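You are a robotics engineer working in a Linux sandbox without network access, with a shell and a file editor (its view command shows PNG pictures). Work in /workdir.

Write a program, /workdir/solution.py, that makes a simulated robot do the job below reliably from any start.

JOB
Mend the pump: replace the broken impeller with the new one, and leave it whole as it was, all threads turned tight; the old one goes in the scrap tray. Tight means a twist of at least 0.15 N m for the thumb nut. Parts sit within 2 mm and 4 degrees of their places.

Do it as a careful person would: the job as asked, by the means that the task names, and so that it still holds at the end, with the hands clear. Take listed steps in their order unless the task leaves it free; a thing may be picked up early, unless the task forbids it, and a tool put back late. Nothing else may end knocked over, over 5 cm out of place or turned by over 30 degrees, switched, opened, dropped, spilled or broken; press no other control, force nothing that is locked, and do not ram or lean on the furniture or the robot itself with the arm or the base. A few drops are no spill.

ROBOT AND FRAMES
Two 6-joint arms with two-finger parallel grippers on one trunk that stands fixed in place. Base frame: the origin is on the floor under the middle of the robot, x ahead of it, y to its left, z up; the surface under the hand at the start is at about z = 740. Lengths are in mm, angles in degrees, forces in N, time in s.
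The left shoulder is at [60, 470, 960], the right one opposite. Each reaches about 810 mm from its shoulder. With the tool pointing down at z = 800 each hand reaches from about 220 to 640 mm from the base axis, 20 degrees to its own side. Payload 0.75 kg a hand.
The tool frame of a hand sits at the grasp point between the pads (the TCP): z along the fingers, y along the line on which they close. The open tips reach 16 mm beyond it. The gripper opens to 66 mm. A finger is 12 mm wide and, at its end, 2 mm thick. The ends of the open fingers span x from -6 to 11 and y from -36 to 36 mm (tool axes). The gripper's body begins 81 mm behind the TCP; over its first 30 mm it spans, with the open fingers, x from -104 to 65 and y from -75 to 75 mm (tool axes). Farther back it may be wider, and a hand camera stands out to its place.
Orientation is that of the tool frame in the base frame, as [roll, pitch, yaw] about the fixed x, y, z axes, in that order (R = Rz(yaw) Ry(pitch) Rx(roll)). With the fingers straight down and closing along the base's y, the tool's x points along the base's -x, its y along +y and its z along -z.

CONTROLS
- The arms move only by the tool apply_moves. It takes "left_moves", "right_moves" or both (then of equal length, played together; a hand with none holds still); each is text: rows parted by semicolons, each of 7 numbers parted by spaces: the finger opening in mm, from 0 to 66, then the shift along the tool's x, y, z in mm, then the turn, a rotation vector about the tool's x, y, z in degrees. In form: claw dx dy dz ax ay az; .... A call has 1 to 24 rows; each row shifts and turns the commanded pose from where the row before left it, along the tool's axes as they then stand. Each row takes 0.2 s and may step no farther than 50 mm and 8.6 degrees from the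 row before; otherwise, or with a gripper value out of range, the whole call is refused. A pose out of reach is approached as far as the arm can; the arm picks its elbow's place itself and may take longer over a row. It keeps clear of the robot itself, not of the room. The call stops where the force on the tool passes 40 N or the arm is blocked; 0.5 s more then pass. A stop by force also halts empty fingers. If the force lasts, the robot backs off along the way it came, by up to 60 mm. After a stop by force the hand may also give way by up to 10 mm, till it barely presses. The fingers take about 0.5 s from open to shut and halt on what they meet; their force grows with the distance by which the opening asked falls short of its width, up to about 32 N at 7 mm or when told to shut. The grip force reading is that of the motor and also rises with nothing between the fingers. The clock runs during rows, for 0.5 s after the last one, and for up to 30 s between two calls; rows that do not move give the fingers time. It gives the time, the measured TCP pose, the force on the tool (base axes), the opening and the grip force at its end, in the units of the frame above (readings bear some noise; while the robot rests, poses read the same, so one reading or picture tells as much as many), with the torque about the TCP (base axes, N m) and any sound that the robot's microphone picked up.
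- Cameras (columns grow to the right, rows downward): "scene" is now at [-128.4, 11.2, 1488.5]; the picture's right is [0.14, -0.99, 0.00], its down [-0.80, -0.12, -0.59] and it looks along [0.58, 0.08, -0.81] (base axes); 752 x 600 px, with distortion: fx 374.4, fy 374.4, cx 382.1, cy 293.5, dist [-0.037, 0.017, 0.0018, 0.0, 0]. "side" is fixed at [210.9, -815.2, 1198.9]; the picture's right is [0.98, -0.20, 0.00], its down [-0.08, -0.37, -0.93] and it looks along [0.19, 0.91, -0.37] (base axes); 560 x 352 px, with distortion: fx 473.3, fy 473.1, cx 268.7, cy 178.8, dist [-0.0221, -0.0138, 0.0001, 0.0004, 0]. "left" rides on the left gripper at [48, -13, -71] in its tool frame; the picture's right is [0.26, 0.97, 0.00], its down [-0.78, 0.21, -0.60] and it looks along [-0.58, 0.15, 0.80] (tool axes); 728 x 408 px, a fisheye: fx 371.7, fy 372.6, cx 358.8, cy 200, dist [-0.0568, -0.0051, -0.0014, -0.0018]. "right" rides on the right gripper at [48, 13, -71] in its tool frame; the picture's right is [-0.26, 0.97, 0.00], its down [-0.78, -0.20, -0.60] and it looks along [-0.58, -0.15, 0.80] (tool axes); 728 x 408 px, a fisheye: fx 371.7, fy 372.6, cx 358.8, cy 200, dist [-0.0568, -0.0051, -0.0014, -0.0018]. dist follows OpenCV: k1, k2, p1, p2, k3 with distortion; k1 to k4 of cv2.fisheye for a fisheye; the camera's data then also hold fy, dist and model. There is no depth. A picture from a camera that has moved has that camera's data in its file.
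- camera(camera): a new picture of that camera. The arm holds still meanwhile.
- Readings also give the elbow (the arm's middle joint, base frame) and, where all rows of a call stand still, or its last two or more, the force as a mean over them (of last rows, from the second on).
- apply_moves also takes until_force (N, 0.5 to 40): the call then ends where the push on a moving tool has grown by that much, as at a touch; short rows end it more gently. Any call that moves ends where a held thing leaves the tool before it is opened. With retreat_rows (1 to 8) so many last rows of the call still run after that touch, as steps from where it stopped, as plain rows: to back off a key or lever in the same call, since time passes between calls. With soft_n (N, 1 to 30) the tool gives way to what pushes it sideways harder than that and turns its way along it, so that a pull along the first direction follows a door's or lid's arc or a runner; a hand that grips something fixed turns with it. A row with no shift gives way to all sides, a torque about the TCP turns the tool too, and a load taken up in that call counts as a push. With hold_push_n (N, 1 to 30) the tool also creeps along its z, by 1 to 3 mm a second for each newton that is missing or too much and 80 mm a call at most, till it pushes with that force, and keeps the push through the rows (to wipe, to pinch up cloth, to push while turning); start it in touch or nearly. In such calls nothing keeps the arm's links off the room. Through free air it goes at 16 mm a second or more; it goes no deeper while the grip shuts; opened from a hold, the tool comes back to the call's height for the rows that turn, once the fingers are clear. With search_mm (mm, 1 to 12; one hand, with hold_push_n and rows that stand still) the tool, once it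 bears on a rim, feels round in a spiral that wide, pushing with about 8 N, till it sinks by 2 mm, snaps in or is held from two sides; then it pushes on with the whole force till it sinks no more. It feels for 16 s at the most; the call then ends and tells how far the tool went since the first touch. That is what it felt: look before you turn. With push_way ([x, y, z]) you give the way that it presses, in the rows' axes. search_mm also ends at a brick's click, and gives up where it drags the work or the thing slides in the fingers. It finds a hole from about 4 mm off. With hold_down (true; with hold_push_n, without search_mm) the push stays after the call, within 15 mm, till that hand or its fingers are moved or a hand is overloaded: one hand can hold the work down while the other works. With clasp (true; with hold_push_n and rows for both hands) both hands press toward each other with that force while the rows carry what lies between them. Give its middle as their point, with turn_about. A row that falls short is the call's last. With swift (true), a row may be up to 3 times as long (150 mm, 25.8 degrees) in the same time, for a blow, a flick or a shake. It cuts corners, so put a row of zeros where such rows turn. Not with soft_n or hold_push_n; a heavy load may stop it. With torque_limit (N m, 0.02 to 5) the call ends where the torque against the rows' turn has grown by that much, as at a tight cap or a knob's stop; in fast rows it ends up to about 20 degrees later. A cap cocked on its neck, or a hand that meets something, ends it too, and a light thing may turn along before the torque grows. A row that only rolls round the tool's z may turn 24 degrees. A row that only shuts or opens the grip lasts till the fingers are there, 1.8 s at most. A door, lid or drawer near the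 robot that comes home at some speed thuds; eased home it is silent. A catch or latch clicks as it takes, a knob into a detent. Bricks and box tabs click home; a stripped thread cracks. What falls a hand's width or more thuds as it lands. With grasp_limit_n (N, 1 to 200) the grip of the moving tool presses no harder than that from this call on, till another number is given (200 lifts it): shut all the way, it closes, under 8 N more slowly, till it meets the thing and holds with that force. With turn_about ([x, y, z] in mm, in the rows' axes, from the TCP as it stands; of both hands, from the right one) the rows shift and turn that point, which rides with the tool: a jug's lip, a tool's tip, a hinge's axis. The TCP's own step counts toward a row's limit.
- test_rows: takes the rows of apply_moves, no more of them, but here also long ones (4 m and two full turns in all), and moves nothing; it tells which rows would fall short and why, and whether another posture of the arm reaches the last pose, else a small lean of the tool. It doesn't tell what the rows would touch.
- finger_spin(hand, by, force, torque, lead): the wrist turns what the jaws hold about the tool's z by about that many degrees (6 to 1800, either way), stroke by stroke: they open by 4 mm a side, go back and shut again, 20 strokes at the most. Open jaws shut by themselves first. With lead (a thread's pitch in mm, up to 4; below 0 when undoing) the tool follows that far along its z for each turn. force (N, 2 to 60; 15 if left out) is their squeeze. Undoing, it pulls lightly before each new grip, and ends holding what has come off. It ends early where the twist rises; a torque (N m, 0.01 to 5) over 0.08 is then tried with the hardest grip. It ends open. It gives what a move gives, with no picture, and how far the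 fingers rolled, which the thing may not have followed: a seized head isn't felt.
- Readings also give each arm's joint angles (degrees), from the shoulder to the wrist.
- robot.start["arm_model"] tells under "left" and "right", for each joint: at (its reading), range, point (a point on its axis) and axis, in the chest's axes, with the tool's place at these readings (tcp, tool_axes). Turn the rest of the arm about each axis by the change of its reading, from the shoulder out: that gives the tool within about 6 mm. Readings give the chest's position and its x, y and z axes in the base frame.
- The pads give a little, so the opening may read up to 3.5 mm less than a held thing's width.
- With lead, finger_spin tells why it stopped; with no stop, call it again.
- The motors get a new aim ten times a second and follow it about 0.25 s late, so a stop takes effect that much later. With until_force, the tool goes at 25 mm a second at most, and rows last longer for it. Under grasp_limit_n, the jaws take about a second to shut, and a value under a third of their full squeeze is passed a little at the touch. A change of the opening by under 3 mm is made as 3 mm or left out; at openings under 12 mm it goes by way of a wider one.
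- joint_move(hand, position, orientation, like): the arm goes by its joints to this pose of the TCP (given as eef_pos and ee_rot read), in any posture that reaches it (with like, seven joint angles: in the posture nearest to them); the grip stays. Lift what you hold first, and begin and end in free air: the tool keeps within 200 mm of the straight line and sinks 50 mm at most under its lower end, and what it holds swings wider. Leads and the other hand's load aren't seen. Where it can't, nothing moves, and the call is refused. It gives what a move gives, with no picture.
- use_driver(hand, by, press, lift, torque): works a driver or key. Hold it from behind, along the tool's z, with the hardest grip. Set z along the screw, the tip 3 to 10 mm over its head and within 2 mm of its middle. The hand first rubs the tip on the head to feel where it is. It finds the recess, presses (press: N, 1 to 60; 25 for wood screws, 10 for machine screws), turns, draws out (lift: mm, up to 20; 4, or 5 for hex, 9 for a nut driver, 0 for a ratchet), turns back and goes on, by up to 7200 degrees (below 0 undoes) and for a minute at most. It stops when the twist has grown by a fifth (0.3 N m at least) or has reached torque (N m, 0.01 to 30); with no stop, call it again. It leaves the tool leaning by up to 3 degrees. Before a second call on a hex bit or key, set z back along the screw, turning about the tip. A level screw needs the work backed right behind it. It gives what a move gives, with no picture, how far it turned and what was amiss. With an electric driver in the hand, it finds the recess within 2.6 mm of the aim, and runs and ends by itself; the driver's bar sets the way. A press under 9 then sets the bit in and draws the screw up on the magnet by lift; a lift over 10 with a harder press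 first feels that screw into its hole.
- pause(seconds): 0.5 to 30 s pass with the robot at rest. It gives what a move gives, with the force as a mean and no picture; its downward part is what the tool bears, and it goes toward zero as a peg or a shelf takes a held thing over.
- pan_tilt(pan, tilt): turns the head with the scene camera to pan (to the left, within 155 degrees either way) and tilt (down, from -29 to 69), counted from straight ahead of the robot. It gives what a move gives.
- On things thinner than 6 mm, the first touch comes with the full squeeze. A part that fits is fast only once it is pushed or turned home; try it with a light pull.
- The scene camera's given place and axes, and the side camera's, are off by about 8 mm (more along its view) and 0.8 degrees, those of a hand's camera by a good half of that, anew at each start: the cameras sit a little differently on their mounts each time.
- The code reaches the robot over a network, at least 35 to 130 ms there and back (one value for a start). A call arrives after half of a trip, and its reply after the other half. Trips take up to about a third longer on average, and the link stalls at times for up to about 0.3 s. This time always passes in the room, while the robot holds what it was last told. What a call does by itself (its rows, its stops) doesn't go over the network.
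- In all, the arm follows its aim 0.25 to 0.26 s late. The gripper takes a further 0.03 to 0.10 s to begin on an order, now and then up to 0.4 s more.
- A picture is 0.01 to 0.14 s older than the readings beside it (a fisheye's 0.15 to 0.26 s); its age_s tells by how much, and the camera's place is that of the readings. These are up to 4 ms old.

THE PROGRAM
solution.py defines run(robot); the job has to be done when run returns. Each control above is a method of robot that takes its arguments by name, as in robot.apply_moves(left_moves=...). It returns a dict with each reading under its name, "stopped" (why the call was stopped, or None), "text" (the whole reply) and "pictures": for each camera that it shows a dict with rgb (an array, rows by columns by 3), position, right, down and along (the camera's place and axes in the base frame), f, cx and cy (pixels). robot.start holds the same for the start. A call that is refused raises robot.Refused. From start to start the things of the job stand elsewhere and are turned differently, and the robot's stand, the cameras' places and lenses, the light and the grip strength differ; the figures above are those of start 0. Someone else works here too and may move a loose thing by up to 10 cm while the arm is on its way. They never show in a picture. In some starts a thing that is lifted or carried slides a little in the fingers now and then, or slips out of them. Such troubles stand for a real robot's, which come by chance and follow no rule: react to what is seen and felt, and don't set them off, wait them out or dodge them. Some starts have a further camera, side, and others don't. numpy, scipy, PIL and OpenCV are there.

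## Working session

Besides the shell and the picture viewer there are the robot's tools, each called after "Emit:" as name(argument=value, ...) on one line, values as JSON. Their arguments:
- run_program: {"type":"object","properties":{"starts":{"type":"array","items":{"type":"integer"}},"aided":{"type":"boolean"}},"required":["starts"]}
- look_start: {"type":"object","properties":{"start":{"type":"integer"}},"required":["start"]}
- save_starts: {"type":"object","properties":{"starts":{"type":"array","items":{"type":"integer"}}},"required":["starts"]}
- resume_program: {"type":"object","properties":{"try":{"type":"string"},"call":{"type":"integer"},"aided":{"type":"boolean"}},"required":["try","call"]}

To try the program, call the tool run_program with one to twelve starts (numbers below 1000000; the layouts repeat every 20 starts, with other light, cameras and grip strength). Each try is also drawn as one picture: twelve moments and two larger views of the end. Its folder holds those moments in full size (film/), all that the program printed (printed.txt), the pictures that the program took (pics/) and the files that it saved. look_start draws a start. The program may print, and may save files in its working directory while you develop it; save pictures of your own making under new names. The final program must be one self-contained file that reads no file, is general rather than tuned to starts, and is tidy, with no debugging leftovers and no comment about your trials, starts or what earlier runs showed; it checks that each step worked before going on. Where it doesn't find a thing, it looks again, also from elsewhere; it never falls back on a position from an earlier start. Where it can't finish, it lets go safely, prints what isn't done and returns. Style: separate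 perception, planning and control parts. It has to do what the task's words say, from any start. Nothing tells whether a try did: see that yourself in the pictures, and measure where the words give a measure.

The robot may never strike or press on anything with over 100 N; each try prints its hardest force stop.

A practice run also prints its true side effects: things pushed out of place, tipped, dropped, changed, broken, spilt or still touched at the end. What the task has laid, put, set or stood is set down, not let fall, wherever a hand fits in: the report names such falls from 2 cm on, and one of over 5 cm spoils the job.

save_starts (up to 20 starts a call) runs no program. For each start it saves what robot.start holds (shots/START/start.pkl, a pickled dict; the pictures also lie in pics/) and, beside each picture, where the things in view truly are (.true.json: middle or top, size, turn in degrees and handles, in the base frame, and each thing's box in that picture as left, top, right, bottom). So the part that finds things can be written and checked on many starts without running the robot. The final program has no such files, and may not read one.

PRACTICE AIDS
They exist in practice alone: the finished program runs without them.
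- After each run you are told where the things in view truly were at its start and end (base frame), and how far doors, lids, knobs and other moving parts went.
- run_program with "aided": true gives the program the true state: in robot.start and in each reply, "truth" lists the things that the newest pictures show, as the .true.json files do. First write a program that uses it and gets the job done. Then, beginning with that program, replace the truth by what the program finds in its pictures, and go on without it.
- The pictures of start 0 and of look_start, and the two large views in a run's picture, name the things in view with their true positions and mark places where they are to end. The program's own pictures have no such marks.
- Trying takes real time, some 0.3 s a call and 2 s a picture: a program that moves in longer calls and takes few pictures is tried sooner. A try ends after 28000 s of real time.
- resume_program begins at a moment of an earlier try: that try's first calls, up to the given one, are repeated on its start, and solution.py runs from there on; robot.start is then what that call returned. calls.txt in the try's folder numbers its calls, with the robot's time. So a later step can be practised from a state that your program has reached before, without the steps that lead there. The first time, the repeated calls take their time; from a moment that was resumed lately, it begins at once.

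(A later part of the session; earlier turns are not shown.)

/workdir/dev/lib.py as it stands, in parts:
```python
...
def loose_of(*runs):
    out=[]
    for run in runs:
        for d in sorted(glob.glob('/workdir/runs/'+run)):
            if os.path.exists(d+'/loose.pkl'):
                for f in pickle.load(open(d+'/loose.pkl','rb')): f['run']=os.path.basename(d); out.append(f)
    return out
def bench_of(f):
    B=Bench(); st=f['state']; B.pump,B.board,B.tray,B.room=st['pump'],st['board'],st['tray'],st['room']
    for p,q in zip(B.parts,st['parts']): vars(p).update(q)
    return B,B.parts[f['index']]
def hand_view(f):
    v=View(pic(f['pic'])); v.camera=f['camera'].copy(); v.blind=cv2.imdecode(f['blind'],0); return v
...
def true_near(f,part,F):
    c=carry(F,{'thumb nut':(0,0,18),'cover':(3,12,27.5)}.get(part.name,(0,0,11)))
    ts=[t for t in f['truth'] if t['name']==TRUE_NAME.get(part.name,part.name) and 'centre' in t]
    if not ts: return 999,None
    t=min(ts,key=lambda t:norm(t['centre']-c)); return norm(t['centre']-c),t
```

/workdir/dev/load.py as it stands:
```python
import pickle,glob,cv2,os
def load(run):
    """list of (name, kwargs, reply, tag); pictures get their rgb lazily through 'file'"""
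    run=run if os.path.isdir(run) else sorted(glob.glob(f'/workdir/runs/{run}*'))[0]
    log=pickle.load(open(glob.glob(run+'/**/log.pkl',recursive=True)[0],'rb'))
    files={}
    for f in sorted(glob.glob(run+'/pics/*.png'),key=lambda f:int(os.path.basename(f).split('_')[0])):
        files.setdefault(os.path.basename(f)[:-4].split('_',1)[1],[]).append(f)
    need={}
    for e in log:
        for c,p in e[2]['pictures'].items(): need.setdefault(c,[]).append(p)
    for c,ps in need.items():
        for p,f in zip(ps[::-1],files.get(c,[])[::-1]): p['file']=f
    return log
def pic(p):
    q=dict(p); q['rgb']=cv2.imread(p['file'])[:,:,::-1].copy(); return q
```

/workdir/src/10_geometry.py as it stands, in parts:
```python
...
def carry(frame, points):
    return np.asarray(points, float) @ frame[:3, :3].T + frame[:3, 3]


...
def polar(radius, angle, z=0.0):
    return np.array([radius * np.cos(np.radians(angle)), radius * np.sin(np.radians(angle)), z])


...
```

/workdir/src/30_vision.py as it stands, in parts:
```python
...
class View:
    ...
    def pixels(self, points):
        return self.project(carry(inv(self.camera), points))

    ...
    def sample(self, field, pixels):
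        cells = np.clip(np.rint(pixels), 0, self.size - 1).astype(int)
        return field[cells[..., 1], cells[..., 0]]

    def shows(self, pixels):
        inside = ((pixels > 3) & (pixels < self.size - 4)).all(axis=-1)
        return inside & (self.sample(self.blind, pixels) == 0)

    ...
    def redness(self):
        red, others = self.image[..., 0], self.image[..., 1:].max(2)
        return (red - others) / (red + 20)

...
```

```bash
cd /workdir && cat src/60_skills.py
```

```text
# ======================================================================================================
# Control: finding, taking, setting down and fitting parts
# ======================================================================================================


class Eyes:
    """Moves the cameras about and keeps the bench up to date. One arm works while the other waits at home."""

    def __init__(self, robot):
        self.robot = robot
        self.arms = [Arm(robot, "left"), Arm(robot, "right")]
        self.bench = Bench()
        self.calibration = Calibration(self.arms)
        self.slip = np.zeros(3)

    def travel(self, arm, goal):
        """Goes up, over everything that stands on the table, and down to the goal."""
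        for other in self.arms:
            if other is not arm and goal is not arm.home:
                self.go_home(other)
        load = self.bench.load_of(arm)
        level = self.bench.top() + 22 + (load.pinch + 12 if load else 18)
        start, end = (raised(at, max(0, level - at[2, 3])) for at in (arm.tool, goal))
        legs = [(start, 20), (end, 25 if load else 40)] if apart(start, end) > 15 else []
        for tool, pace in legs + [(goal, 20)]:
            tool = within_reach(arm, tool)
            if norm(step_of(inv(arm.tool) @ tool)) > 6:
                arm.move(tool, pace=pace)

    def go_home(self, arm):
        if norm((arm.tool - arm.home)[:3, 3]) > 40:
            self.travel(arm, arm.home)

    def scenes(self):
        """Pictures from the head with the arms out of the way, each from another angle."""
        for turn_to in (None, (18, 45), (-18, 45), (0, 52)):
            for arm in self.arms:
                self.go_home(arm)
            if turn_to:
                self.robot.pan_tilt(pan=turn_to[0], tilt=turn_to[1])
            self.robot.pause(seconds=0.5)
            yield Scene(self.robot.camera(camera="scene")["pictures"]["scene"], self.slip)

    def survey(self):
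        """Finds the board, the tray and the free room, and the pump if it is not yet known."""
        bench = self.bench
        for scene in self.scenes():
            bench.board, bench.tray = newest(scene.board(), bench.board), newest(scene.tray(), bench.tray)
            if bench.pump is None:
                bench.pump = scene.closed_pump(bench.pump_shape())
            if bench.board is not None and bench.tray is not None and bench.pump is not None:
                bench.room = scene.room()
                return
        raise Trouble("the pump, the board or the tray is not in sight")

    def calibrate(self, arm):
        """Learns how the camera sits and how far the joints are off, from three views of the pump."""
        for inward in (0, 120, 220):
            self.travel(arm, shift(0, -np.sign(arm.shoulder[1]) * inward, 0) @ arm.home)
            if arm.learn_mount():
                break
        for depth, swing in ((160, 0), (120, 40), (120, -40)):
            self.travel(arm, viewpoint(arm, carry(self.bench.pump, 70 * UP), depth, swing))
            self.sight_pump(arm, arm.look())

    def align_head(self):
        """Learns how far the head's camera is off, from where it shows the pump."""
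        seen = next(self.scenes()).closed_pump(self.bench.pump_shape())
        if seen is not None and apart(seen, self.bench.pump) < 40:
            self.slip += (self.bench.pump - seen)[:3, 3]

    def sight_pump(self, arm, view, unsure=None):
        """Where the pump stands as seen from this hand, if enough of it lies in the picture."""
        bench, shape = self.bench, self.bench.pump_shape(unsure)
        if view.shows(view.outline(shape, bench.pump)[1]).sum() < 32:
            return bench.pump
        fit = see_pump(view, shape, bench.pump)
        if not fit.good(0.4, 25):
            raise PumpGone("the pump is not where it was")
        bench.pump = self.calibration.learn(arm, view, fit, bench.pump)
        return fit.frame

    def find_pump(self):
        bench = self.bench
        for scene in self.scenes():
            fit = hunt(scene.view, bench.pump_shape(), bench.pump, 120, range(-45, 46, 5))[0]
            if fit.good(0.4):
                bench.pump = standing(fit.frame, TABLE)
                self.calibration.forget_pump()
                return

    def sight_held(self, part):
        """Measures how the part sits in the fingers, and gives the picture with the part left out."""
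        view = part.arm.look()
        fit = see_held(view, part, part.arm.tool)
        if not part.fills(part.arm.gap) or not fit.good(0.4, 25):
            raise Trouble(f"the {part.name} does not sit in the fingers")
        part.held = inv(part.arm.tool) @ fit.frame
        view.cover_up([carry(inv(view.camera) @ fit.frame, hull) for hull in part.shape.hulls()])
        return view

    def sight_mounted(self, arm, part):
        """Where a part stands on the pump, and how it lies to its seat."""
        view = arm.look()
        seat = self.sight_pump(arm, view, part) @ part.seat
        shape = part.shape.plus(self.bench.pump_shape(part, without=True), inv(part.seat), edges=False)
        fit = see_seated(view, part, shape, seat)
        if not fit.good(0.4, 25):
            raise Trouble(f"the {part.name} is not on the pump")
        return fit.frame, step_of(inv(seat) @ fit.frame)

    def sight_loose(self, arm, part, expected, radius):
        """Updates the place of a part that rests on the table, and tells whether it is there."""
        fit = see_loose(arm.look(), self.bench, part, expected, radius)
        if fit:
            part.frame, part.lost = resting(fit.frame, fit.frame[2, 3], within=7), False
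        return bool(fit)

    def visit(self, arm, part, expected):
        """Looks down on a place, and tells whether the part is there."""
        point = carry(expected, part.height * UP)
        near_pump = apart(expected, self.bench.pump) < 130
        arm.claw = part.opening
        self.travel(arm, viewpoint(arm, point, max(80, near_pump * (self.bench.top() + 35 - point[2]))))
        return self.sight_loose(arm, part, expected, 30)

    def nearest_arm(self, frame):
        return min(self.arms, key=lambda arm: norm(frame[:3, 3] - arm.shoulder))

    def likely_places(self, part):
        """Places where the head sees something like the part, and then places all round its last one."""
        bench = self.bench
        around = raised(bench.board, BOARD_FLOOR) if part.frame is None else bench.spot_at(part.frame[:3, 3])
        for scene in self.scenes():
            yield from [guess for guess in scene.candidates(part, around) if not bench.taken(guess, part)][:4]
        for radius in (0, 60, 120):
            for angle in np.linspace(0, 360, radius // 10 or 1, endpoint=False):
                yield shift(*polar(radius, angle)) @ around

    def search(self, part):
        """Looks for a part that is not where it was, and checks each likely place with a hand."""
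        bench, visited = self.bench, []
        for guess in self.likely_places(part):
            point = guess[:3, 3]
            open_table = bench.margin(point) > -45 and norm(point[:2]) > TRUNK + 45 and apart(guess, bench.pump) > 45
            if open_table and all(apart(guess, other) > 15 for other in visited):
                visited.append(guess)
                if self.visit(self.nearest_arm(guess), part, standing(guess, bench.level(point))):
                    return
        raise Trouble(f"the {part.name} is nowhere to be seen")

    def find_lost(self, part):
        """Looks for a part that has slipped out of the fingers. Over the pump it may have dropped back on."""
        seat = self.bench.pump @ part.seat
        for level in (part.rest, part.mouth) if apart(part.frame, seat) < 40 else ():
            if self.visit(self.nearest_arm(seat), part, resting(seat, TABLE + level)):
                if apart(part.frame, seat) < 4 and abs(part.frame[2, 3] - TABLE - part.rest) < 5:
                    self.bench.note_mounted(part, part.frame)
                return
        self.search(part)

    def sight_tray(self, arm):
        """Looks at the tray from the hand, and tells whether it is about where it was."""
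        bench, load = self.bench, self.bench.load_of(arm)
        view = self.sight_held(load) if load else arm.look()
        guess = hunt(view, TRAY, bench.tray, 30, range(-12, 13, 4))[0].frame
        fit = refine(view, TRAY, guess, doubt_of(4, 2, 1, 3))
        if fit.good(0.4, 25):
            bench.tray = standing(fit.frame, TABLE)
        return fit.good(0.4, 25)


class Hands(Eyes):
    """What the robot can do with a part."""

    FEELERS = [(0, 0, 0)] * 2 + [polar(radius, angle) for radius in (0.8, 1.5) for angle in range(0, 1800, 144)[:5]]

    def let_go(self, part):
        """Opens the fingers and draws the hand straight up."""
        arm = part.arm
        arm.relax()
        arm.grip(part.opening)
        part.arm = None
        arm.move(raised(arm.tool, 25), pace=8)

    def reach_over(self, part, hold):
        """Brings the open hand over the part, with a look at the pump if the part is on it."""
        hold.arm.claw = part.opening
        self.travel(hold.arm, raised(hold.tool(part, self.bench.place_of(part)), 45))
        if part.mounted:
            self.sight_pump(hold.arm, hold.arm.look(), part)

    def take(self, part, hold):
        """Takes the part from the table or off the pump. Tells whether it came free."""
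        arm, bench = hold.arm, self.bench
        self.reach_over(part, hold)
        arm.settle(raised(hold.tool(part, bench.place_of(part)), 24), within=3)
        if part.mounted:
            frame = self.sight_mounted(arm, part)[0]
        elif self.sight_loose(arm, part, part.frame, 8):
            frame = part.frame
        else:
            raise Trouble(f"the {part.name} is gone")
        arm.settle(hold.tool(part, frame))
        arm.relax(0.5)
        arm.grip(0, grasp_limit_n=part.squeeze)
        if not part.fills(arm.gap):
            raise Trouble(f"the fingers did not close on the {part.name}")
        start = arm.tool
        if part.mounted and part in bench.nuts:
            arm.move(raised(start, 12), pace=2)
            if arm.tool[2, 3] < start[2, 3] + 4:
                arm.relax()
                arm.grip(part.opening)
                return False
        part.arm, part.held, part.mounted, part.undone = arm, inv(start) @ frame, False, 0.0
        arm.move(raised(start, 26), pace=3)
        arm.move(within_reach(arm, raised(start, 45)), pace=10)
        self.sight_held(part)
        return True

    def set_down(self, part, spot, any_yaw=True):
        """Lowers the part till it touches, and lets go."""
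        arm, bench = part.arm, self.bench
        heading = heading_of(hand_at(bench, part, spot)) if any_yaw else None
        self.travel(arm, hand_for(part, raised(spot, 30), heading))
        try:
            self.sight_held(part)
            clear = 8
        except Trouble:
            if not part.fills(arm.gap):
                raise
            clear = 24
        goal = hand_for(part, spot, heading)
        arm.move(raised(goal, clear), pace=8)
        lag = arm.tool[2, 3] - goal[2, 3] - clear
        for height in range(clear - 11 if clear < 12 else clear - 5, -25, -4):
            arm.move(raised(goal, height - lag), pace=3)
            if arm.tool[2, 3] > goal[2, 3] + height + 2.5:
                break
        part.frame = resting(arm.tool @ part.held, spot[2, 3])
        self.let_go(part)
        if not self.sight_loose(arm, part, part.frame, 8):
            print(f"The {part.name} does not stand where it was set down.")

    def put_aside(self, part, arms):
        """Sets the held part down within reach of these arms, or a fallen nut as near to upright as can be."""
        if part.fallen:
            self.set_down(part, plan_righting(self.bench, part), any_yaw=False)
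        else:
            self.set_down(part, plan_spot(self.bench, part, arms, lean_of(part))[0])

    def fetch(self, part, goal):
        """Gets the part into a hand that can bring it to the goal, by way of the table if no one arm does both."""
        bench = self.bench
        for _ in range(12):
            if part.arm:
                reaches = not part.fallen and stretch(part.arm, hand_at(bench, part, goal)) < FULL_STRETCH + 4
                if reaches and not part.slid:
                    return
                self.put_aside(part, [part.arm] if reaches else self.arms)
                continue
            if part.frame is None and not part.mounted:
                self.search(part)
            elif part.loose and not self.visit(plan_route(bench, self.arms, part, goal)[0].arm, part, part.frame):
                self.search(part)
            if part.fallen:
                self.take(part, plan_fallen_hold(bench, self.arms, part))
                continue
            hold, spot = plan_route(bench, self.arms, part, goal)
            self.take(part, hold)
            if spot is not None:
                self.set_down(part, spot)
        raise Trouble(f"the {part.name} cannot be brought to its place")

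    def sight_both(self, part):
        """The pump's place, and the pose of the held part in the pump's frame."""
        pump = self.sight_pump(part.arm, self.sight_held(part))
        return pump, inv(pump) @ part.arm.tool @ part.held

    def dock(self, part):
        """Threads the held part onto its studs or shaft, and lowers it till it rests."""
        arm, bench = part.arm, self.bench
        above = hand_at(bench, part, raised(bench.pump @ part.hover, 35))
        heading = None if part is bench.cover else heading_of(above)
        self.travel(arm, above)
        pump, _ = self.sight_both(part)
        inward = polar(0.25, bearing(arm.shoulder - pump[:3, 3]))
        for feeler in self.FEELERS:
            aim = shift(*inward + feeler)
            for attempt in range(4):
                if part.slid:
                    raise Trouble(f"the {part.name} has slid in the fingers")
                arm.settle(hand_for(part, aim @ pump @ part.hover, heading), part.held[:3, 3], 0.4 if attempt else 0.8)
                pump, _ = self.sight_both(part)
                miss = step_of(inv(aim @ pump @ part.hover) @ arm.tool @ part.held)
                if norm(miss[:2]) < 0.55 and abs(miss[2]) < 2 and (heading is not None or abs(miss[5]) < 0.6):
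                    break
            goal = hand_for(part, aim @ pump @ part.hover, heading)
            if self.lower(part, goal):
                return
            arm.move(raised(goal, 6), pace=3)
        raise Trouble(f"the {part.name} does not go on")

    def lower(self, part, goal):
        """Lowers the held part from the hover step by step, and tells whether it followed down to its rest."""
        top = part.hover[2, 3]
        for level in [*np.arange(top - 9, part.rest, -9), part.rest - 2.5, part.rest - 7]:
            part.arm.sink(raised(goal, level - top))
            height = self.height_of(part)
            if height < part.rest + 1.5 or height > min(part.mouth - 2, level + 7):
                break
        return height < part.rest + 3

    def height_of(self, part):
        """How high the held part is in the pump's frame. The arm may be bent by a touch, so it learns nothing."""
        view = self.sight_held(part)
        fit = see_pump(view, self.bench.pump_shape(), self.bench.pump)
        return (inv(fit.frame if fit.good(0.4, 25) else self.bench.pump) @ part.arm.tool @ part.held)[2, 3]

    def handiest(self, part, reach=EASY_STRETCH):
        """The easiest hold on a part on the pump; the arm that is already there has some preference."""
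        holds = [plan_hold(self.bench, arm, part, self.bench.place_of(part), reach=reach) for arm in self.arms]
        return min(holds, key=lambda hold: hold.cost + 2 * (apart(hold.arm.tool, hold.arm.home) < 60))

    def press_home(self, part):
        """Presses on the hub with the shut fingertips till the impeller snaps onto its seat."""
        hold = self.handiest(part)
        arm = hold.arm
        self.reach_over(part, hold)
        tip = np.array([min(7, 3 + hold.lean / 2), 0, 16])
        frame = self.sight_mounted(arm, part)[0]
        for force in (31, 35, 38):
            tool = pose(tool_axes(hold.heading, hold.lean), carry(frame, (part.height + 3) * UP)) @ shift(*-tip)
            arm.grip(0)
            arm.settle(tool, tip, within=1.2)
            snapped = "snap" in arm.press(force)
            arm.move(raised(tool, 20), pace=8)
            arm.grip(part.opening)
            frame, off = self.sight_mounted(arm, part)
            if snapped:
                break
        if off[2] > (3.5 if snapped else 2.3):
            raise Trouble(f"the {part.name} does not snap on")

    def strokes(self, nut):
        """Readies the open hand for one stroke after another, and gives the arm and the range of its roll."""
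        bench, hold = self.bench, self.handiest(nut, STEADY_STRETCH)
        arm = hold.arm
        self.reach_over(nut, hold)
        arm.claw = STROKE_OPENING
        for _ in range(40):
            arm.settle(raised(hold.tool(nut, bench.place_of(nut)), 26), within=3)
            tool = hold.tool(nut, raised(self.sight_mounted(arm, nut)[0], max(-0.5, 1.2 - 0.1 * hold.lean)))
            arm.settle(tool, within=0.7)
            arm.relax(0.5)
            low, high = plan_sweep(bench, nut, arm, raised(tool, -nut.rise))
            middle, rise = arm.joints[5], nut.rise
            while True:
                yield arm, low, middle, high
                drift = carry(arm.tool, PINCH) - carry(tool, PINCH) - UP * (nut.rise - rise)
                if norm(drift[:2]) > 2.5 or abs(drift[2]) > 2.5 or not nut.fills(arm.gap):
                    break
            arm.roll_to(middle, STROKE_OPENING)
        raise Trouble("the hand does not stay on the thumb nut")

    def stroke(self, nut, arm, start, angle, squeeze, rate=23.9):
        """Takes the nut with the hand rolled to the start, and turns it by the angle."""
        arm.roll_to(start, STROKE_OPENING)
        before = arm.joints[5]
        arm.roll(angle, 0, rate, LEAD * (0 < nut.undone < THREAD), grasp_limit_n=squeeze)
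        if nut.fills(arm.gap):
            nut.undone -= arm.joints[5] - before

    def leave_nut(self, arm, middle):
        arm.roll_to(middle, STROKE_OPENING)
        arm.move(raised(arm.tool, 25), pace=8)

    def unscrew(self, nut, angle):
        """Undoes the nut till it has been turned back by this angle in all."""
        for arm, low, middle, high in self.strokes(nut):
            self.stroke(nut, arm, high, low - high, 32 if nut.undone < 100 else 22)
            if nut.undone >= angle:
                return self.leave_nut(arm, middle)

    def screw_tight(self, nut):
        """Runs the nut down, and turns it on till three firm turns in a row meet a twist that counts as tight."""
        firm = 0
        for arm, low, middle, high in self.strokes(nut):
            if nut.undone <= 0:
                firm = firm + 1 if self.try_twist(nut, arm, middle) > TIGHT + 0.05 * (nut.undone > -400) else 0
            if firm == 0:
                angle = min(high - low, max(80, nut.undone + 20))
                self.stroke(nut, arm, np.clip(middle - angle / 2, low, high - angle), angle, 20)
            if firm == 3 or nut.undone < -2500:
                break
        self.leave_nut(arm, middle)
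        nut.undone = 0.0
        height = self.sight_mounted(arm, nut)[1][2]
        if firm < 3 or height > 1.5:
            nut.undone = max(0, height) * 360 / LEAD
            raise Trouble("the thumb nut is not down tight")

    def try_twist(self, nut, arm, middle):
        """Turns the nut on slowly with a firm grip, and gives the twist beyond the wrist's own friction."""
        arm.roll_to(middle - 24, STROKE_OPENING)
        arm.roll(12, STROKE_OPENING, rate=4)
        friction = arm.twist
        arm.roll(24, 0, rate=4, grasp_limit_n=32)
        nut.undone -= 24
        return abs(arm.twist - friction) * nut.fills(arm.gap)
```

View /workdir/view/m.jpg

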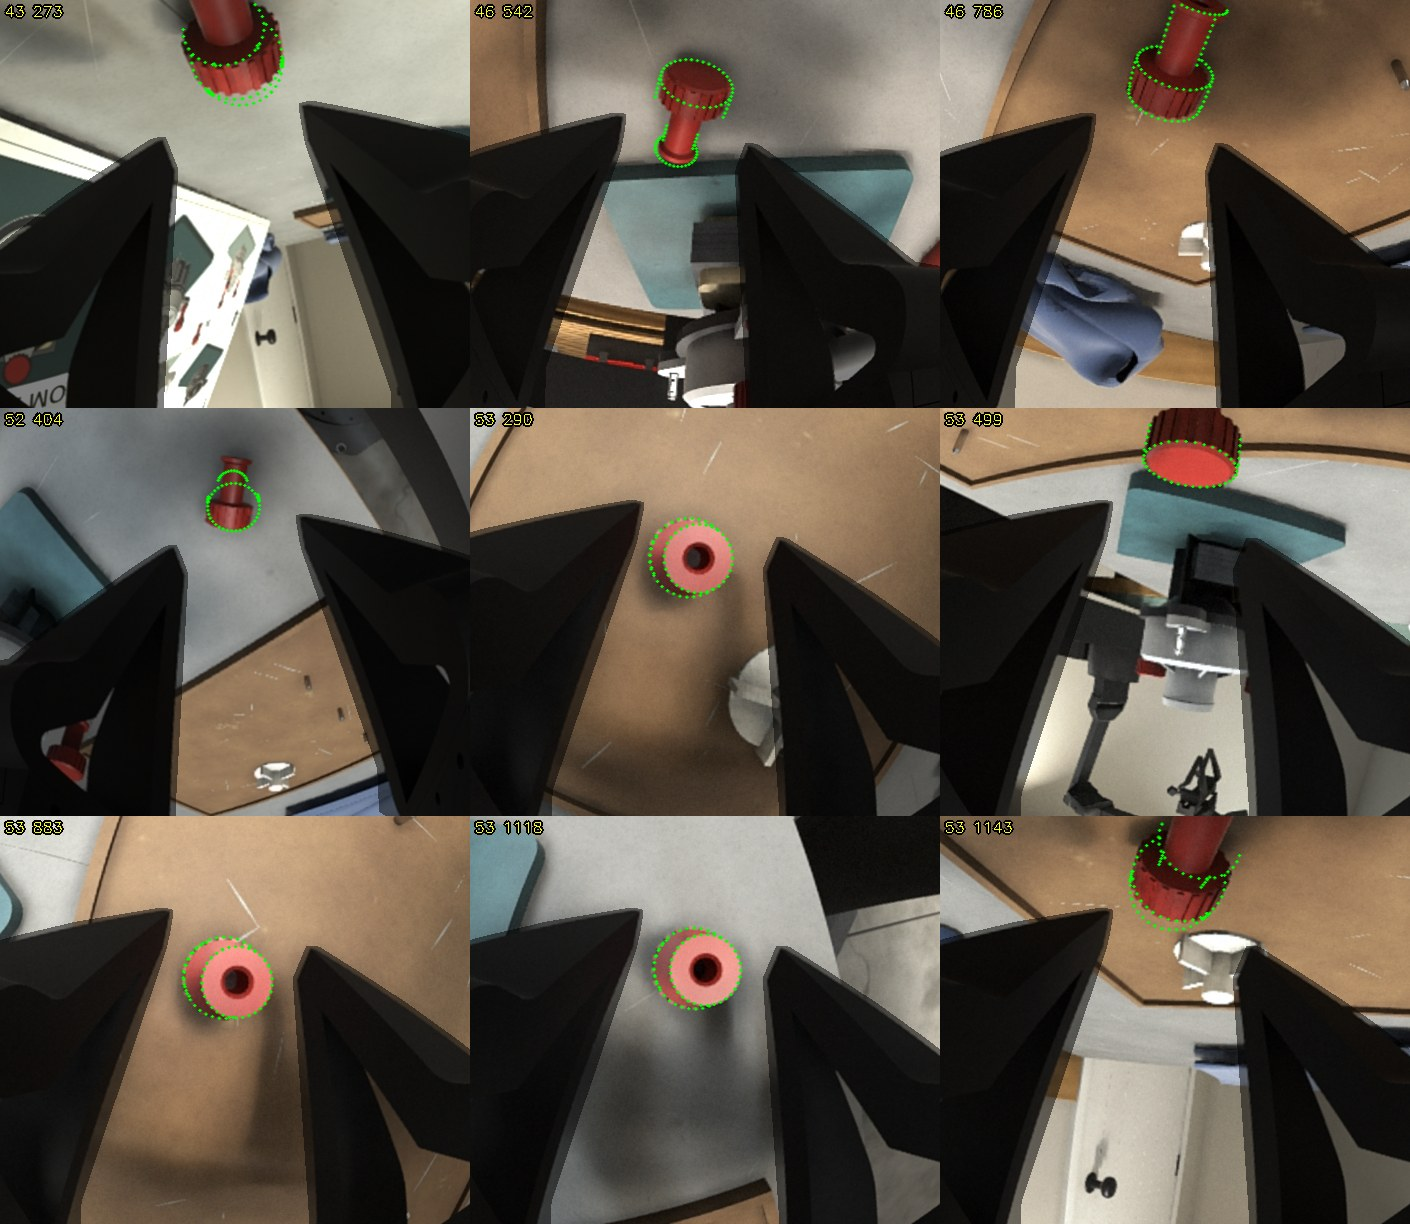

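```bash
cd /workdir && cat dev/loosetest.py && cat dev/lib.py && cat dev/e17.py && cat dev/mock.py
```

```text
import sys,time; sys.path.insert(0,'/workdir/dev')
from lib import *
part_=int(sys.argv[1]); L=loose_of(*(sys.argv[2:] or ['041*']))
L=[f for k,f in enumerate(L) if not(f['run'] in('041_start49','041_start40') and not f['found'] and k%6)][part_::2]; n={}
for f in L:
    B,p=bench_of(f); v=hand_view(f); t0=time.time(); fit=see_loose(v,B,p,f['expected'],f['radius'])
    de,te=true_near(f,p,f['expected']); there=de<f['radius']+22 and not any(o.mounted and o.shape is p.shape and norm(carry(B.place_of(o),(0,0,18))-te['centre'])<15 for o in B.parts)
    d,t=true_near(f,p,fit.frame) if fit else (0,None)
    kind='none' if not fit and not there else 'MISS' if not fit else 'ok' if d<16 and abs(tilt_of(fit.frame)-t.get('tilt',0))<8 else 'WRONG'
    n[kind]=n.get(kind,0)+1
    if kind in('MISS','WRONG') or fit and 7<tilt_of(fit.frame)<60: print(kind,f['run'][-2:],f['call'],p.name,'r',f['radius'],'was',f['found'],'exp off %.0f'%de,'true tilt',te and te.get('tilt'),fit and '%.2f/%d d%.0f t%.0f'%(fit.share,fit.count,d,tilt_of(fit.frame)),'%.0fs'%(time.time()-t0),flush=True)
print(n)
import glob,pickle,json,sys,os
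sys.path.insert(0,'/workdir/dev')
exec(''.join(open(f).read() for f in sorted(glob.glob('/workdir/src/*.py'))))
from load import *
np.set_printoptions(precision=2, suppress=True, linewidth=200)
def shot(n):
    s=pickle.load(open(f'/workdir/shots/{n}/start.pkl','rb')); t={}
    for f in glob.glob(f'/workdir/shots/{n}/pics/*.true.json'):
        for q in json.load(open(f))['things']:
            if 'centre' in q and not any(o['centre']==q['centre'] for o in t.get(q['name'],[])): t.setdefault(q['name'],[]).append(q)
    return s,t
def overlay(view, items, sc=2):
    im = cv2.resize(view.rgb[:, :, ::-1], None, fx=sc, fy=sc, interpolation=cv2.INTER_CUBIC)
    for k, (shape, frame) in enumerate(items):
        P, px, n = view.outline(shape, frame)
        for p in px[view.shows(px)]:
            q = (p + .5) * sc - .5
            cv2.circle(im, (int(q[0] * 16), int(q[1] * 16)), 16, [(0, 255, 0), (255, 255, 0), (0, 255, 255)][k % 3], -1, cv2.LINE_AA, 4)
    return im
def fits_of(run):
    return pickle.load(open(sorted(glob.glob('/workdir/runs/'+run))[0]+'/fits.pkl','rb'))
def view_of(f):
    v=View(pic(f['pic'])); v.camera=f['camera'].copy(); v.blind=cv2.imdecode(f['blind'],0); sh=Shape(); vars(sh).update(f['shape']); return v,sh
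def crop(v,im,F,w=130,h=110,sc=2):
    c=(v.pixels(carry(F,(0,0,12)))*sc).astype(int); im=cv2.copyMakeBorder(im,400,400,400,400,0); return im[c[1]+400-h*sc:c[1]+400+h*sc,c[0]+400-w*sc:c[0]+400+w*sc]
def sheet(ims,cols,name='view/m.jpg'):
    ims=list(ims)+[ims[0]*0]*(-len(ims)%cols); cv2.imwrite('/workdir/'+name,np.vstack([np.hstack(ims[k:k+cols]) for k in range(0,len(ims),cols)]),[cv2.IMWRITE_JPEG_QUALITY,88])
def label(im,t): im=np.ascontiguousarray(im); cv2.putText(im,t,(4,16),0,.5,(0,0,0),3); cv2.putText(im,t,(4,16),0,.5,(0,255,255),1); return im
def loose_of(*runs):
    out=[]
    for run in runs:
        for d in sorted(glob.glob('/workdir/runs/'+run)):
            if os.path.exists(d+'/loose.pkl'):
                for f in pickle.load(open(d+'/loose.pkl','rb')): f['run']=os.path.basename(d); out.append(f)
    return out
def bench_of(f):
    B=Bench(); st=f['state']; B.pump,B.board,B.tray,B.room=st['pump'],st['board'],st['tray'],st['room']
    for p,q in zip(B.parts,st['parts']): vars(p).update(q)
    return B,B.parts[f['index']]
def hand_view(f):
    v=View(pic(f['pic'])); v.camera=f['camera'].copy(); v.blind=cv2.imdecode(f['blind'],0); return v
TRUE_NAME={'cover':'pump cover'}
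def true_near(f,part,F):
    c=carry(F,{'thumb nut':(0,0,18),'cover':(3,12,27.5)}.get(part.name,(0,0,11)))
    ts=[t for t in f['truth'] if t['name']==TRUE_NAME.get(part.name,part.name) and 'centre' in t]
    if not ts: return 999,None
    t=min(ts,key=lambda t:norm(t['centre']-c)); return norm(t['centre']-c),t
LAYOUTS={0: (335, 4), 1: (314, 7), 2: (468, -80), 3: (418, -97), 4: (424, -44), 5: (489, -101), 6: (369, 68), 7: (425, -45), 8: (331, -42), 9: (387, -74), 10: (453, 27), 11: (550, -130), 12: (414, -94), 13: (422, 57), 14: (431, 67), 15: (441, 19), 16: (414, -89), 17: (356, -40), 18: (386, 67), 19: (330, 19)}
def layout(robot):
    p=[t['centre'] for t in robot.start['truth'] if t['name']=='pump motor'][0]
    return min(LAYOUTS,key=lambda n:norm(np.array(LAYOUTS[n])-p[:2]))
def census(j,tag):
    next(j.scenes()); say('##',tag,*[(t['name'][:8],[round(x) for x in t['centre']],round(t.get('tilt',0))) for t in _T.robot.truth if 'centre' in t and any(x in t['name'] for x in ('pump m','pump c','nut','imp'))])
def slip(arm,part,v=(0,0,0)):
    say('## SLIP',part.name,_f(arm.tool@part.held))
    v=arm.aim[:3,:3].T@np.array(v,float); arm.play([(0,*v,0,0,0),(part.opening,*v,0,0,0),(part.opening,*v,0,0,0),(part.opening,0,0,0,0,0,0),(part.opening,0,0,0,0,0,0),(0,0,0,0,0,0,0),(0,0,0,0,0,0,0),(0,0,0,0,0,0,0)],may_stop=True); arm.wanted=arm.joints
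    raise Trouble('the held thing left the tool')
def arm_drop(j,part,how,rnd):
    """Arms a one-shot mishap."""
    b=j.bench
    if how in('transit','lift'):
        def travel(arm,goal):
            if b.load_of(arm) is not part: return Eyes.travel(j,arm,goal)
            del j.travel
            if how=='transit':
                mid=arm.tool.copy(); s=rnd.uniform(.45,.9); mid[:2,3]+=s*(goal-mid)[:2,3]; mid[2,3]=max(mid[2,3],b.top()+22+part.pinch+12); Eyes.travel(j,arm,mid)
                slip(arm,part,polar(8,bearing(goal[:3,3]-mid[:3,3])))
            slip(arm,part)
        j.travel=travel
    if how=='hover':
        def lower(p,goal):
            del j.lower; slip(p.arm,p)
        j.lower=lower
def tip(j,nut,rnd,head=False):
    """Leaves the parked nut lying somewhere near, as if someone had moved it."""
    b=j.bench; belief=nut.frame.copy(); arm=j.nearest_arm(nut.frame)
    def lay(lean):
        pts,costs=rate_spots(b,nut,[arm],20); d=norm(pts[:,:2]-belief[:2,3],axis=1); costs=costs+np.abs(d-rnd.uniform(40,90))*.2+rnd.uniform(0,1,len(d)); spot=b.spot_at(pts[costs.argmin()])
        h=min(leaned_holds(b,arm,nut,carry(spot,14*UP),np.arange(0,360,15),lean),key=lambda h:h.cost+rnd.uniform(0,2))
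        F=grasp(spot[:3,3],h.heading,lean)@nut.held; F=raised(F,spot[2,3]-carry(F,np.vstack(NUT.hulls()))[:,2].min()); j.set_down(nut,F,any_yaw=False)
    j.visit(arm,nut,nut.frame); j.take(nut,plan_hold(b,arm,nut,nut.frame,15)); lay(-28)
    if head and nut.fallen:
        knob=bearing(nut.frame[:,2]); p=nut.grip_point(nut.frame)
        h=min([h for a in j.arms for h in list(leaned_holds(b,a,nut,p,[knob],36))+list(leaned_holds(b,a,nut,p,[knob+180],-30))],key=lambda h:h.cost)
        if h.cost<12: arm=h.arm; j.take(nut,h); lay(-30 if h.lean>0 else 40)
    census(j,'tipped'); nut.frame=belief
def fake(F,rnd,far=80): 
    return shift(*polar(far,rnd.uniform(0,360)))@F@pose(about_z(rnd.uniform(-25,25)))
def fake_part(j,part,rnd):
    b=j.bench
    for _ in range(200):
        F=fake(part.frame,rnd); F[2,3]=b.level(F[:3,3])
        if b.crowding(part,F[None,:3,3],[])[0]<(3 if part is not b.cover else 25) and norm(F[:2,3])>290: say('## FAKE',part.name,_f(part.frame),'->',_f(F)); part.frame=F; return
def do(j,tag,action):
    t=_T.robot.now; say('## BEGIN',tag); ok=j.persist(action,j.recover); say('## RESULT',tag,ok,'%.0f s'%(_T.robot.now-t)); print('##',tag,ok)
    vars(j).pop('travel',None); vars(j).pop('lower',None)
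    return ok
def e_nuts(j,rnd,k):
    b=j.bench; nut=b.nuts[k]; j.screw_tight=lambda n:j.sight_mounted(*(j.handiest(n).arm,n)) if not j.reach_over(n,j.handiest(n)) else None
    trials=['transit','side','head','lift','hover','transit2']; trials=[trials[i] for i in rnd.permutation(6)]
    for how in trials:
        if _T.robot.now>1500: return
        if how in('transit','lift'): arm_drop(j,nut,how,rnd)
        if not do(j,'remove '+how,partial(j.remove,nut)): return
        if how in('side','head'): 
            try: tip(j,nut,rnd,how=='head')
            except Trouble as t: say('## TIP FAILED',t); j.recover(t)
        if how=='hover': arm_drop(j,nut,how,rnd)
        if how=='transit2': arm_drop(j,nut,'transit',rnd)
        if not do(j,'mount '+how,partial(j.mount,nut)): return
        nut.undone=THREAD+60
def e_rest(j,rnd,v):
    b=j.bench
    for k,n in enumerate(b.nuts):
        if k==2 and v==0: b.pump=fake(b.pump,rnd); say('## FAKE pump')
        if not do(j,'nut',partial(j.remove,n)): return
    arm_drop(j,b.cover,('transit','lift','none')[v],rnd)
    if not do(j,'cover off',partial(j.remove,b.cover)): return
    if v==1: b.pump=fake(b.pump,rnd); say('## FAKE pump')
    arm_drop(j,b.old,('lift','transit','none')[v],rnd)
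    if v==2:
        def sight_tray(arm):
            del j.sight_tray; b.tray=fake(b.tray,rnd,70); say('## FAKE tray'); j.travel(arm,within_reach(arm,viewpoint(arm,carry(b.tray,15*UP),150))); return j.sight_tray(arm)
        j.sight_tray=sight_tray
    if not do(j,'scrap',j.scrap): return
    arm_drop(j,b.new,('hover','transit','transit')[v],rnd)
    if not do(j,'new',partial(j.mount,b.new)): return
    if v==2:
        def dock(p):
            del j.dock; b.pump=fake(b.pump,rnd); say('## FAKE pump'); j.dock(p)
        j.dock=dock
    if v!=1: fake_part(j,b.cover,rnd)
    else: arm_drop(j,b.cover,'hover',rnd)
    if not do(j,'cover on',partial(j.mount,b.cover)): return
    fake_part(j,b.nuts[1],rnd); do(j,'nut on',partial(j.mount,b.nuts[1]))
def _run(robot):
    n=layout(robot); j=Job(robot); rnd=np.random.default_rng(n+100); do(j,'prepare',j.prepare)
    rest={0:0,1:1,19:2,18:0,9:1,8:2}
    if n in rest: e_rest(j,rnd,rest[n])
    else: e_nuts(j,rnd,{6:1,13:1,14:1,15:1,10:1}.get(n,2))
    j.persist(j.withdraw); census(j,'end')
"""Dry run with an ideal arm and mocked perception, to catch plain errors."""
import sys; sys.path.insert(0,'/workdir/dev')
exec(open('/workdir/dev/lib.py').read())
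exec(open('/workdir/dev/trace.py').read())
s,t=shot(int(sys.argv[1]))
if len(sys.argv)>2: exec(open(sys.argv[2]).read()); s['truth']=[q for v in t.values() for q in v]
class Fake:
    class Refused(Exception): pass
    def __init__(f):
        f.start=s; f.r={k:v for k,v in s.items() if k!='pictures'}; f.r.update(stopped=None,text='',time=0)
        f.T={a:pose(Rotation.from_euler('xyz',s[a+'_ee_rot'],degrees=True).as_matrix(),s[a+'_eef_pos']) for a in('left','right')}
        f.M={a:inv(f.T[a])@View(s['pictures'][a]).camera for a in f.T}
    def rep(f,dt):
        for a,T in f.T.items(): f.r[a+'_eef_pos']=T[:3,3].copy(); f.r[a+'_ee_rot']=Rotation.from_matrix(T[:3,:3]).as_euler('xyz',degrees=True)
        f.r['time']+=dt; return dict(f.r)
    def apply_moves(f,**k):
        a='left' if 'left_moves' in k else 'right'; rows=np.array([[float(x) for x in r.split()] for r in k[a+'_moves'].split(';')])
        for r in rows:
            assert norm(r[1:4])<=50 and (norm(r[4:])<=8.6 or abs(r[6])<=24)
            if not ('until_force' in k or _T.stuck): f.T[a]=f.T[a]@step(r[1:])
        _T.stuck=max(0,_T.stuck-1) if 'until_force' not in k else 2
        f.r[a+'_finger_gap']=rows[-1][0] or _T.width; f.r[a+'_torque']=f.T[a][:3,2]*(0.4 if rows[-1][0]==0 else .1)
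        sh=np.array([60,470 if a=='left' else -470,960.]); j=backward(f.T[a],sh); d=norm(carry(f.T[a],(0,0,-HAND))-sh)
        if d>596 or j[4]<12 or abs(j[5])>172: say('LIMIT',d,j)
        return f.rep(.5+.2*len(rows))
    def joint_move(f,hand,position,orientation,like): f.T[hand]=pose(Rotation.from_euler('xyz',orientation,degrees=True).as_matrix(),position); return f.rep(.9)
    def pause(f,seconds): return f.rep(seconds)
    def pan_tilt(f,**k): return f.rep(1)
    def camera(f,camera):
        p=dict(s['pictures'][camera])
        if camera!='scene': C=f.T[camera]@f.M[camera]; p.update(position=C[:3,3],right=C[:3,0],down=C[:3,1],along=C[:3,2])
        return {'pictures':{camera:p}}
_T.stuck=0; _T.width=23; Arm.FRICTION=Arm.FRICTION*0; Arm.TRIM=Arm.TRIM*0
ok=lambda F:Fit(F,.9,100,np.eye(6)*.1)
see_pump=lambda v,sh,e:ok(e); see_standing=lambda v,p,e,r:ok(e); see_held=lambda v,p,t:ok(t@p.held); find_fingers=lambda v,t,g:ok(t)
see_seated=lambda v,p,sh,e:ok(raised(e,p.rise)); locate=lambda v,sh,e,d,*a:ok(e); Eyes.sight_tray=lambda j,a:True
_take=Hands.take
def take(j,p,h):
    _T.width=p.width; r=_take(j,p,h); return r
Hands.take=take
_st=Hands.strokes
def st(j,n): _T.width=23; return _st(j,n)
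Hands.strokes=st
Hands.height_of=lambda j,p: max(p.rest,(inv(j.bench.pump)@p.arm.tool@p.held)[2,3])
if 'scrap tray' not in t: Scene.tray=lambda s:upright(540,-260,TABLE,-90)
run(Fake(),'/tmp/mock%s.txt'%sys.argv[1],False); print(_T.robot.now,len(_T.robot.log),sum(e[0]=='camera' for e in _T.robot.log))
```

```bash
cd /workdir && cat > /tmp/c.py <<'E'
import sys; sys.path.insert(0,'/workdir/dev')
from lib import *
L=[f for f in loose_of('041*','040*') if f['index']<3]
print(len(L), L[0].keys())
BODY=np.array([polar(r,a,z) for r,z in((5,6),(5,16),(9,26),(9,34)) for a in range(0,360,45)])
T=[];F=[]
for f in L:
    if not f['found']: continue
    B,p=bench_of(f); v=hand_view(f); fr=f['frame'] if 'frame' in f else None
    if fr is None: break
    d,t=true_near(f,p,fr); px=v.pixels(carry(fr,BODY)); s=v.shows(px); r=v.sample(v.redness(),px)[s]
    (T if d<16 else F).append((round(float(np.median(r)),2) if s.any() else -1,int(s.sum()),f['run'],f['call']))
print(len(T),sorted(T)[:12]); print(sorted(T,key=lambda x:x[1])[:6]); print(len(F),sorted(F)[::-1][:12])
E
python3 /tmp/c.py; ls runs/04*/loose.pkl | wc -l; sed -n 1,60p dev/replay.py
```

```text
259 dict_keys(['call', 'pic', 'state', 'index', 'expected', 'radius', 'found', 'frame', 'truth', 'side', 'tool', 'slip', 'camera', 'blind', 'run'])
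196 [(0.35, 32, '041_start53', 1118), (0.39, 32, '041_start53', 290), (0.39, 32, '041_start53', 1096), (0.4, 32, '041_start43', 239), (0.4, 32, '041_start53', 192), (0.4, 32, '041_start53', 883), (0.41, 32, '041_start46', 819), (0.41, 32, '041_start53', 195), (0.42, 32, '041_start53', 201), (0.43, 32, '041_start46', 351), (0.44, 32, '041_start43', 446), (0.44, 32, '041_start46', 159)]
[(0.53, 18, '041_start53', 499), (0.52, 20, '041_start43', 313), (0.49, 22, '041_start53', 942), (0.55, 24, '041_start52', 470), (0.47, 24, '041_start53', 1181), (0.53, 26, '041_start53', 1074)]
17 [(0.04, 17, '041_start46', 679), (0.04, 14, '041_start46', 682), (0.01, 32, '041_start46', 272), (0.0, 32, '041_start47', 387), (-0.01, 32, '041_start47', 475), (-0.01, 32, '041_start47', 459), (-0.01, 32, '041_start47', 445), (-0.01, 32, '041_start47', 402), (-0.01, 32, '041_start47', 373), (-0.01, 18, '041_start52', 722), (-0.01, 10, '041_start52', 375), (-0.02, 32, '041_start47', 376)]
12
"""python3 dev/replay.py RUN [upto]: re-runs the run's own program on its logged replies; caches every fit with its view in RUN/fits.pkl"""
import sys,pickle,glob,os,cv2,io,contextlib
d=sorted(glob.glob('/workdir/runs/'+sys.argv[1]))[0]; upto=int(sys.argv[2]) if len(sys.argv)>2 else 10**9
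G={}; exec(open(d+'/solution.py').read(),G); sys.path.insert(0,'/workdir/dev'); from load import load; log=load(d)
class Done(BaseException): pass
class Replay:
    class Refused(Exception): pass
    def __init__(s): s.i=0; s.start=s.full(0)
    def full(s,i):
        r=dict(log[i][2]); r['pictures']={c:dict(p) for c,p in r['pictures'].items()}
        for c,p in r['pictures'].items():
            p['rgb']=cv2.imread(p['file'])[:,:,::-1].copy(); s.last=p
        return r
    def __getattr__(s,name):
        def g(**kw):
            s.i+=1
            if s.i>=min(len(log),upto): raise Done()
            if log[s.i][0]!=name: print('DIVERGED at',s.i,name,log[s.i][0],file=sys.stderr); raise Done()
            if 'refused' in log[s.i][2]: raise s.Refused(log[s.i][2]['refused'])
            return s.full(s.i)
        return g
R=Replay(); fits=[]
def hook(tag,view,shape,expected,fit):
    p={k:v for k,v in R.last.items() if k!='rgb'}
    fits.append(dict(call=R.i,tag=tag,pic=p,camera=view.camera.copy(),blind=cv2.imencode('.png',view.blind)[1],shape=dict(vars(shape)),expected=expected.copy(),frame=fit.frame.copy(),share=fit.share,count=fit.count,truth=log[R.i][2].get('truth',[]),
        arms={a.side:dict(tool=a.tool,mount=a.mount,gap=a.gap) for a in jobs[0].arms}))
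loose=[]; sl=G['Eyes'].sight_loose; look=G['Arm'].look; lastv={}
def look2(a):
    v=look(a); lastv.update(camera=v.camera.copy(),blind=cv2.imencode('.png',v.blind)[1]); return v
G['Arm'].look=look2
def snap(b): return dict(pump=b.pump,board=b.board,tray=b.tray,room=b.room,parts=[dict(mounted=p.mounted,frame=p.frame,seat=p.seat,lost=p.lost,undone=p.undone,arm=p.arm and p.arm.side,held=p.held) for p in b.parts])
def sl2(j,arm,part,expected,radius):
    st=snap(j.bench); r=sl(j,arm,part,expected,radius)
    loose.append(dict(call=R.i,pic={k:v for k,v in R.last.items() if k!='rgb'},state=st,index=j.bench.parts.index(part),expected=expected,radius=radius,found=r,frame=part.frame,truth=log[R.i][2].get('truth',[]),side=arm.side,tool=arm.tool,slip=j.slip.copy(),**lastv)); return r
G['Eyes'].sight_loose=sl2
jobs=[]; init=G['Eyes'].__init__
def init2(s,r): init(s,r); jobs.append(s)
G['Eyes'].__init__=init2; G['_T'].hook=hook
try:
    with contextlib.redirect_stdout(io.StringIO()): G['run'](R,'/tmp/replay_%s.txt'%os.path.basename(d),False)
except Done: pass
pickle.dump(loose,open(d+'/loose.pkl','wb')); pickle.dump(fits,open(d+'/fits.pkl','wb')); print(os.path.basename(d),R.i,len(fits))
```

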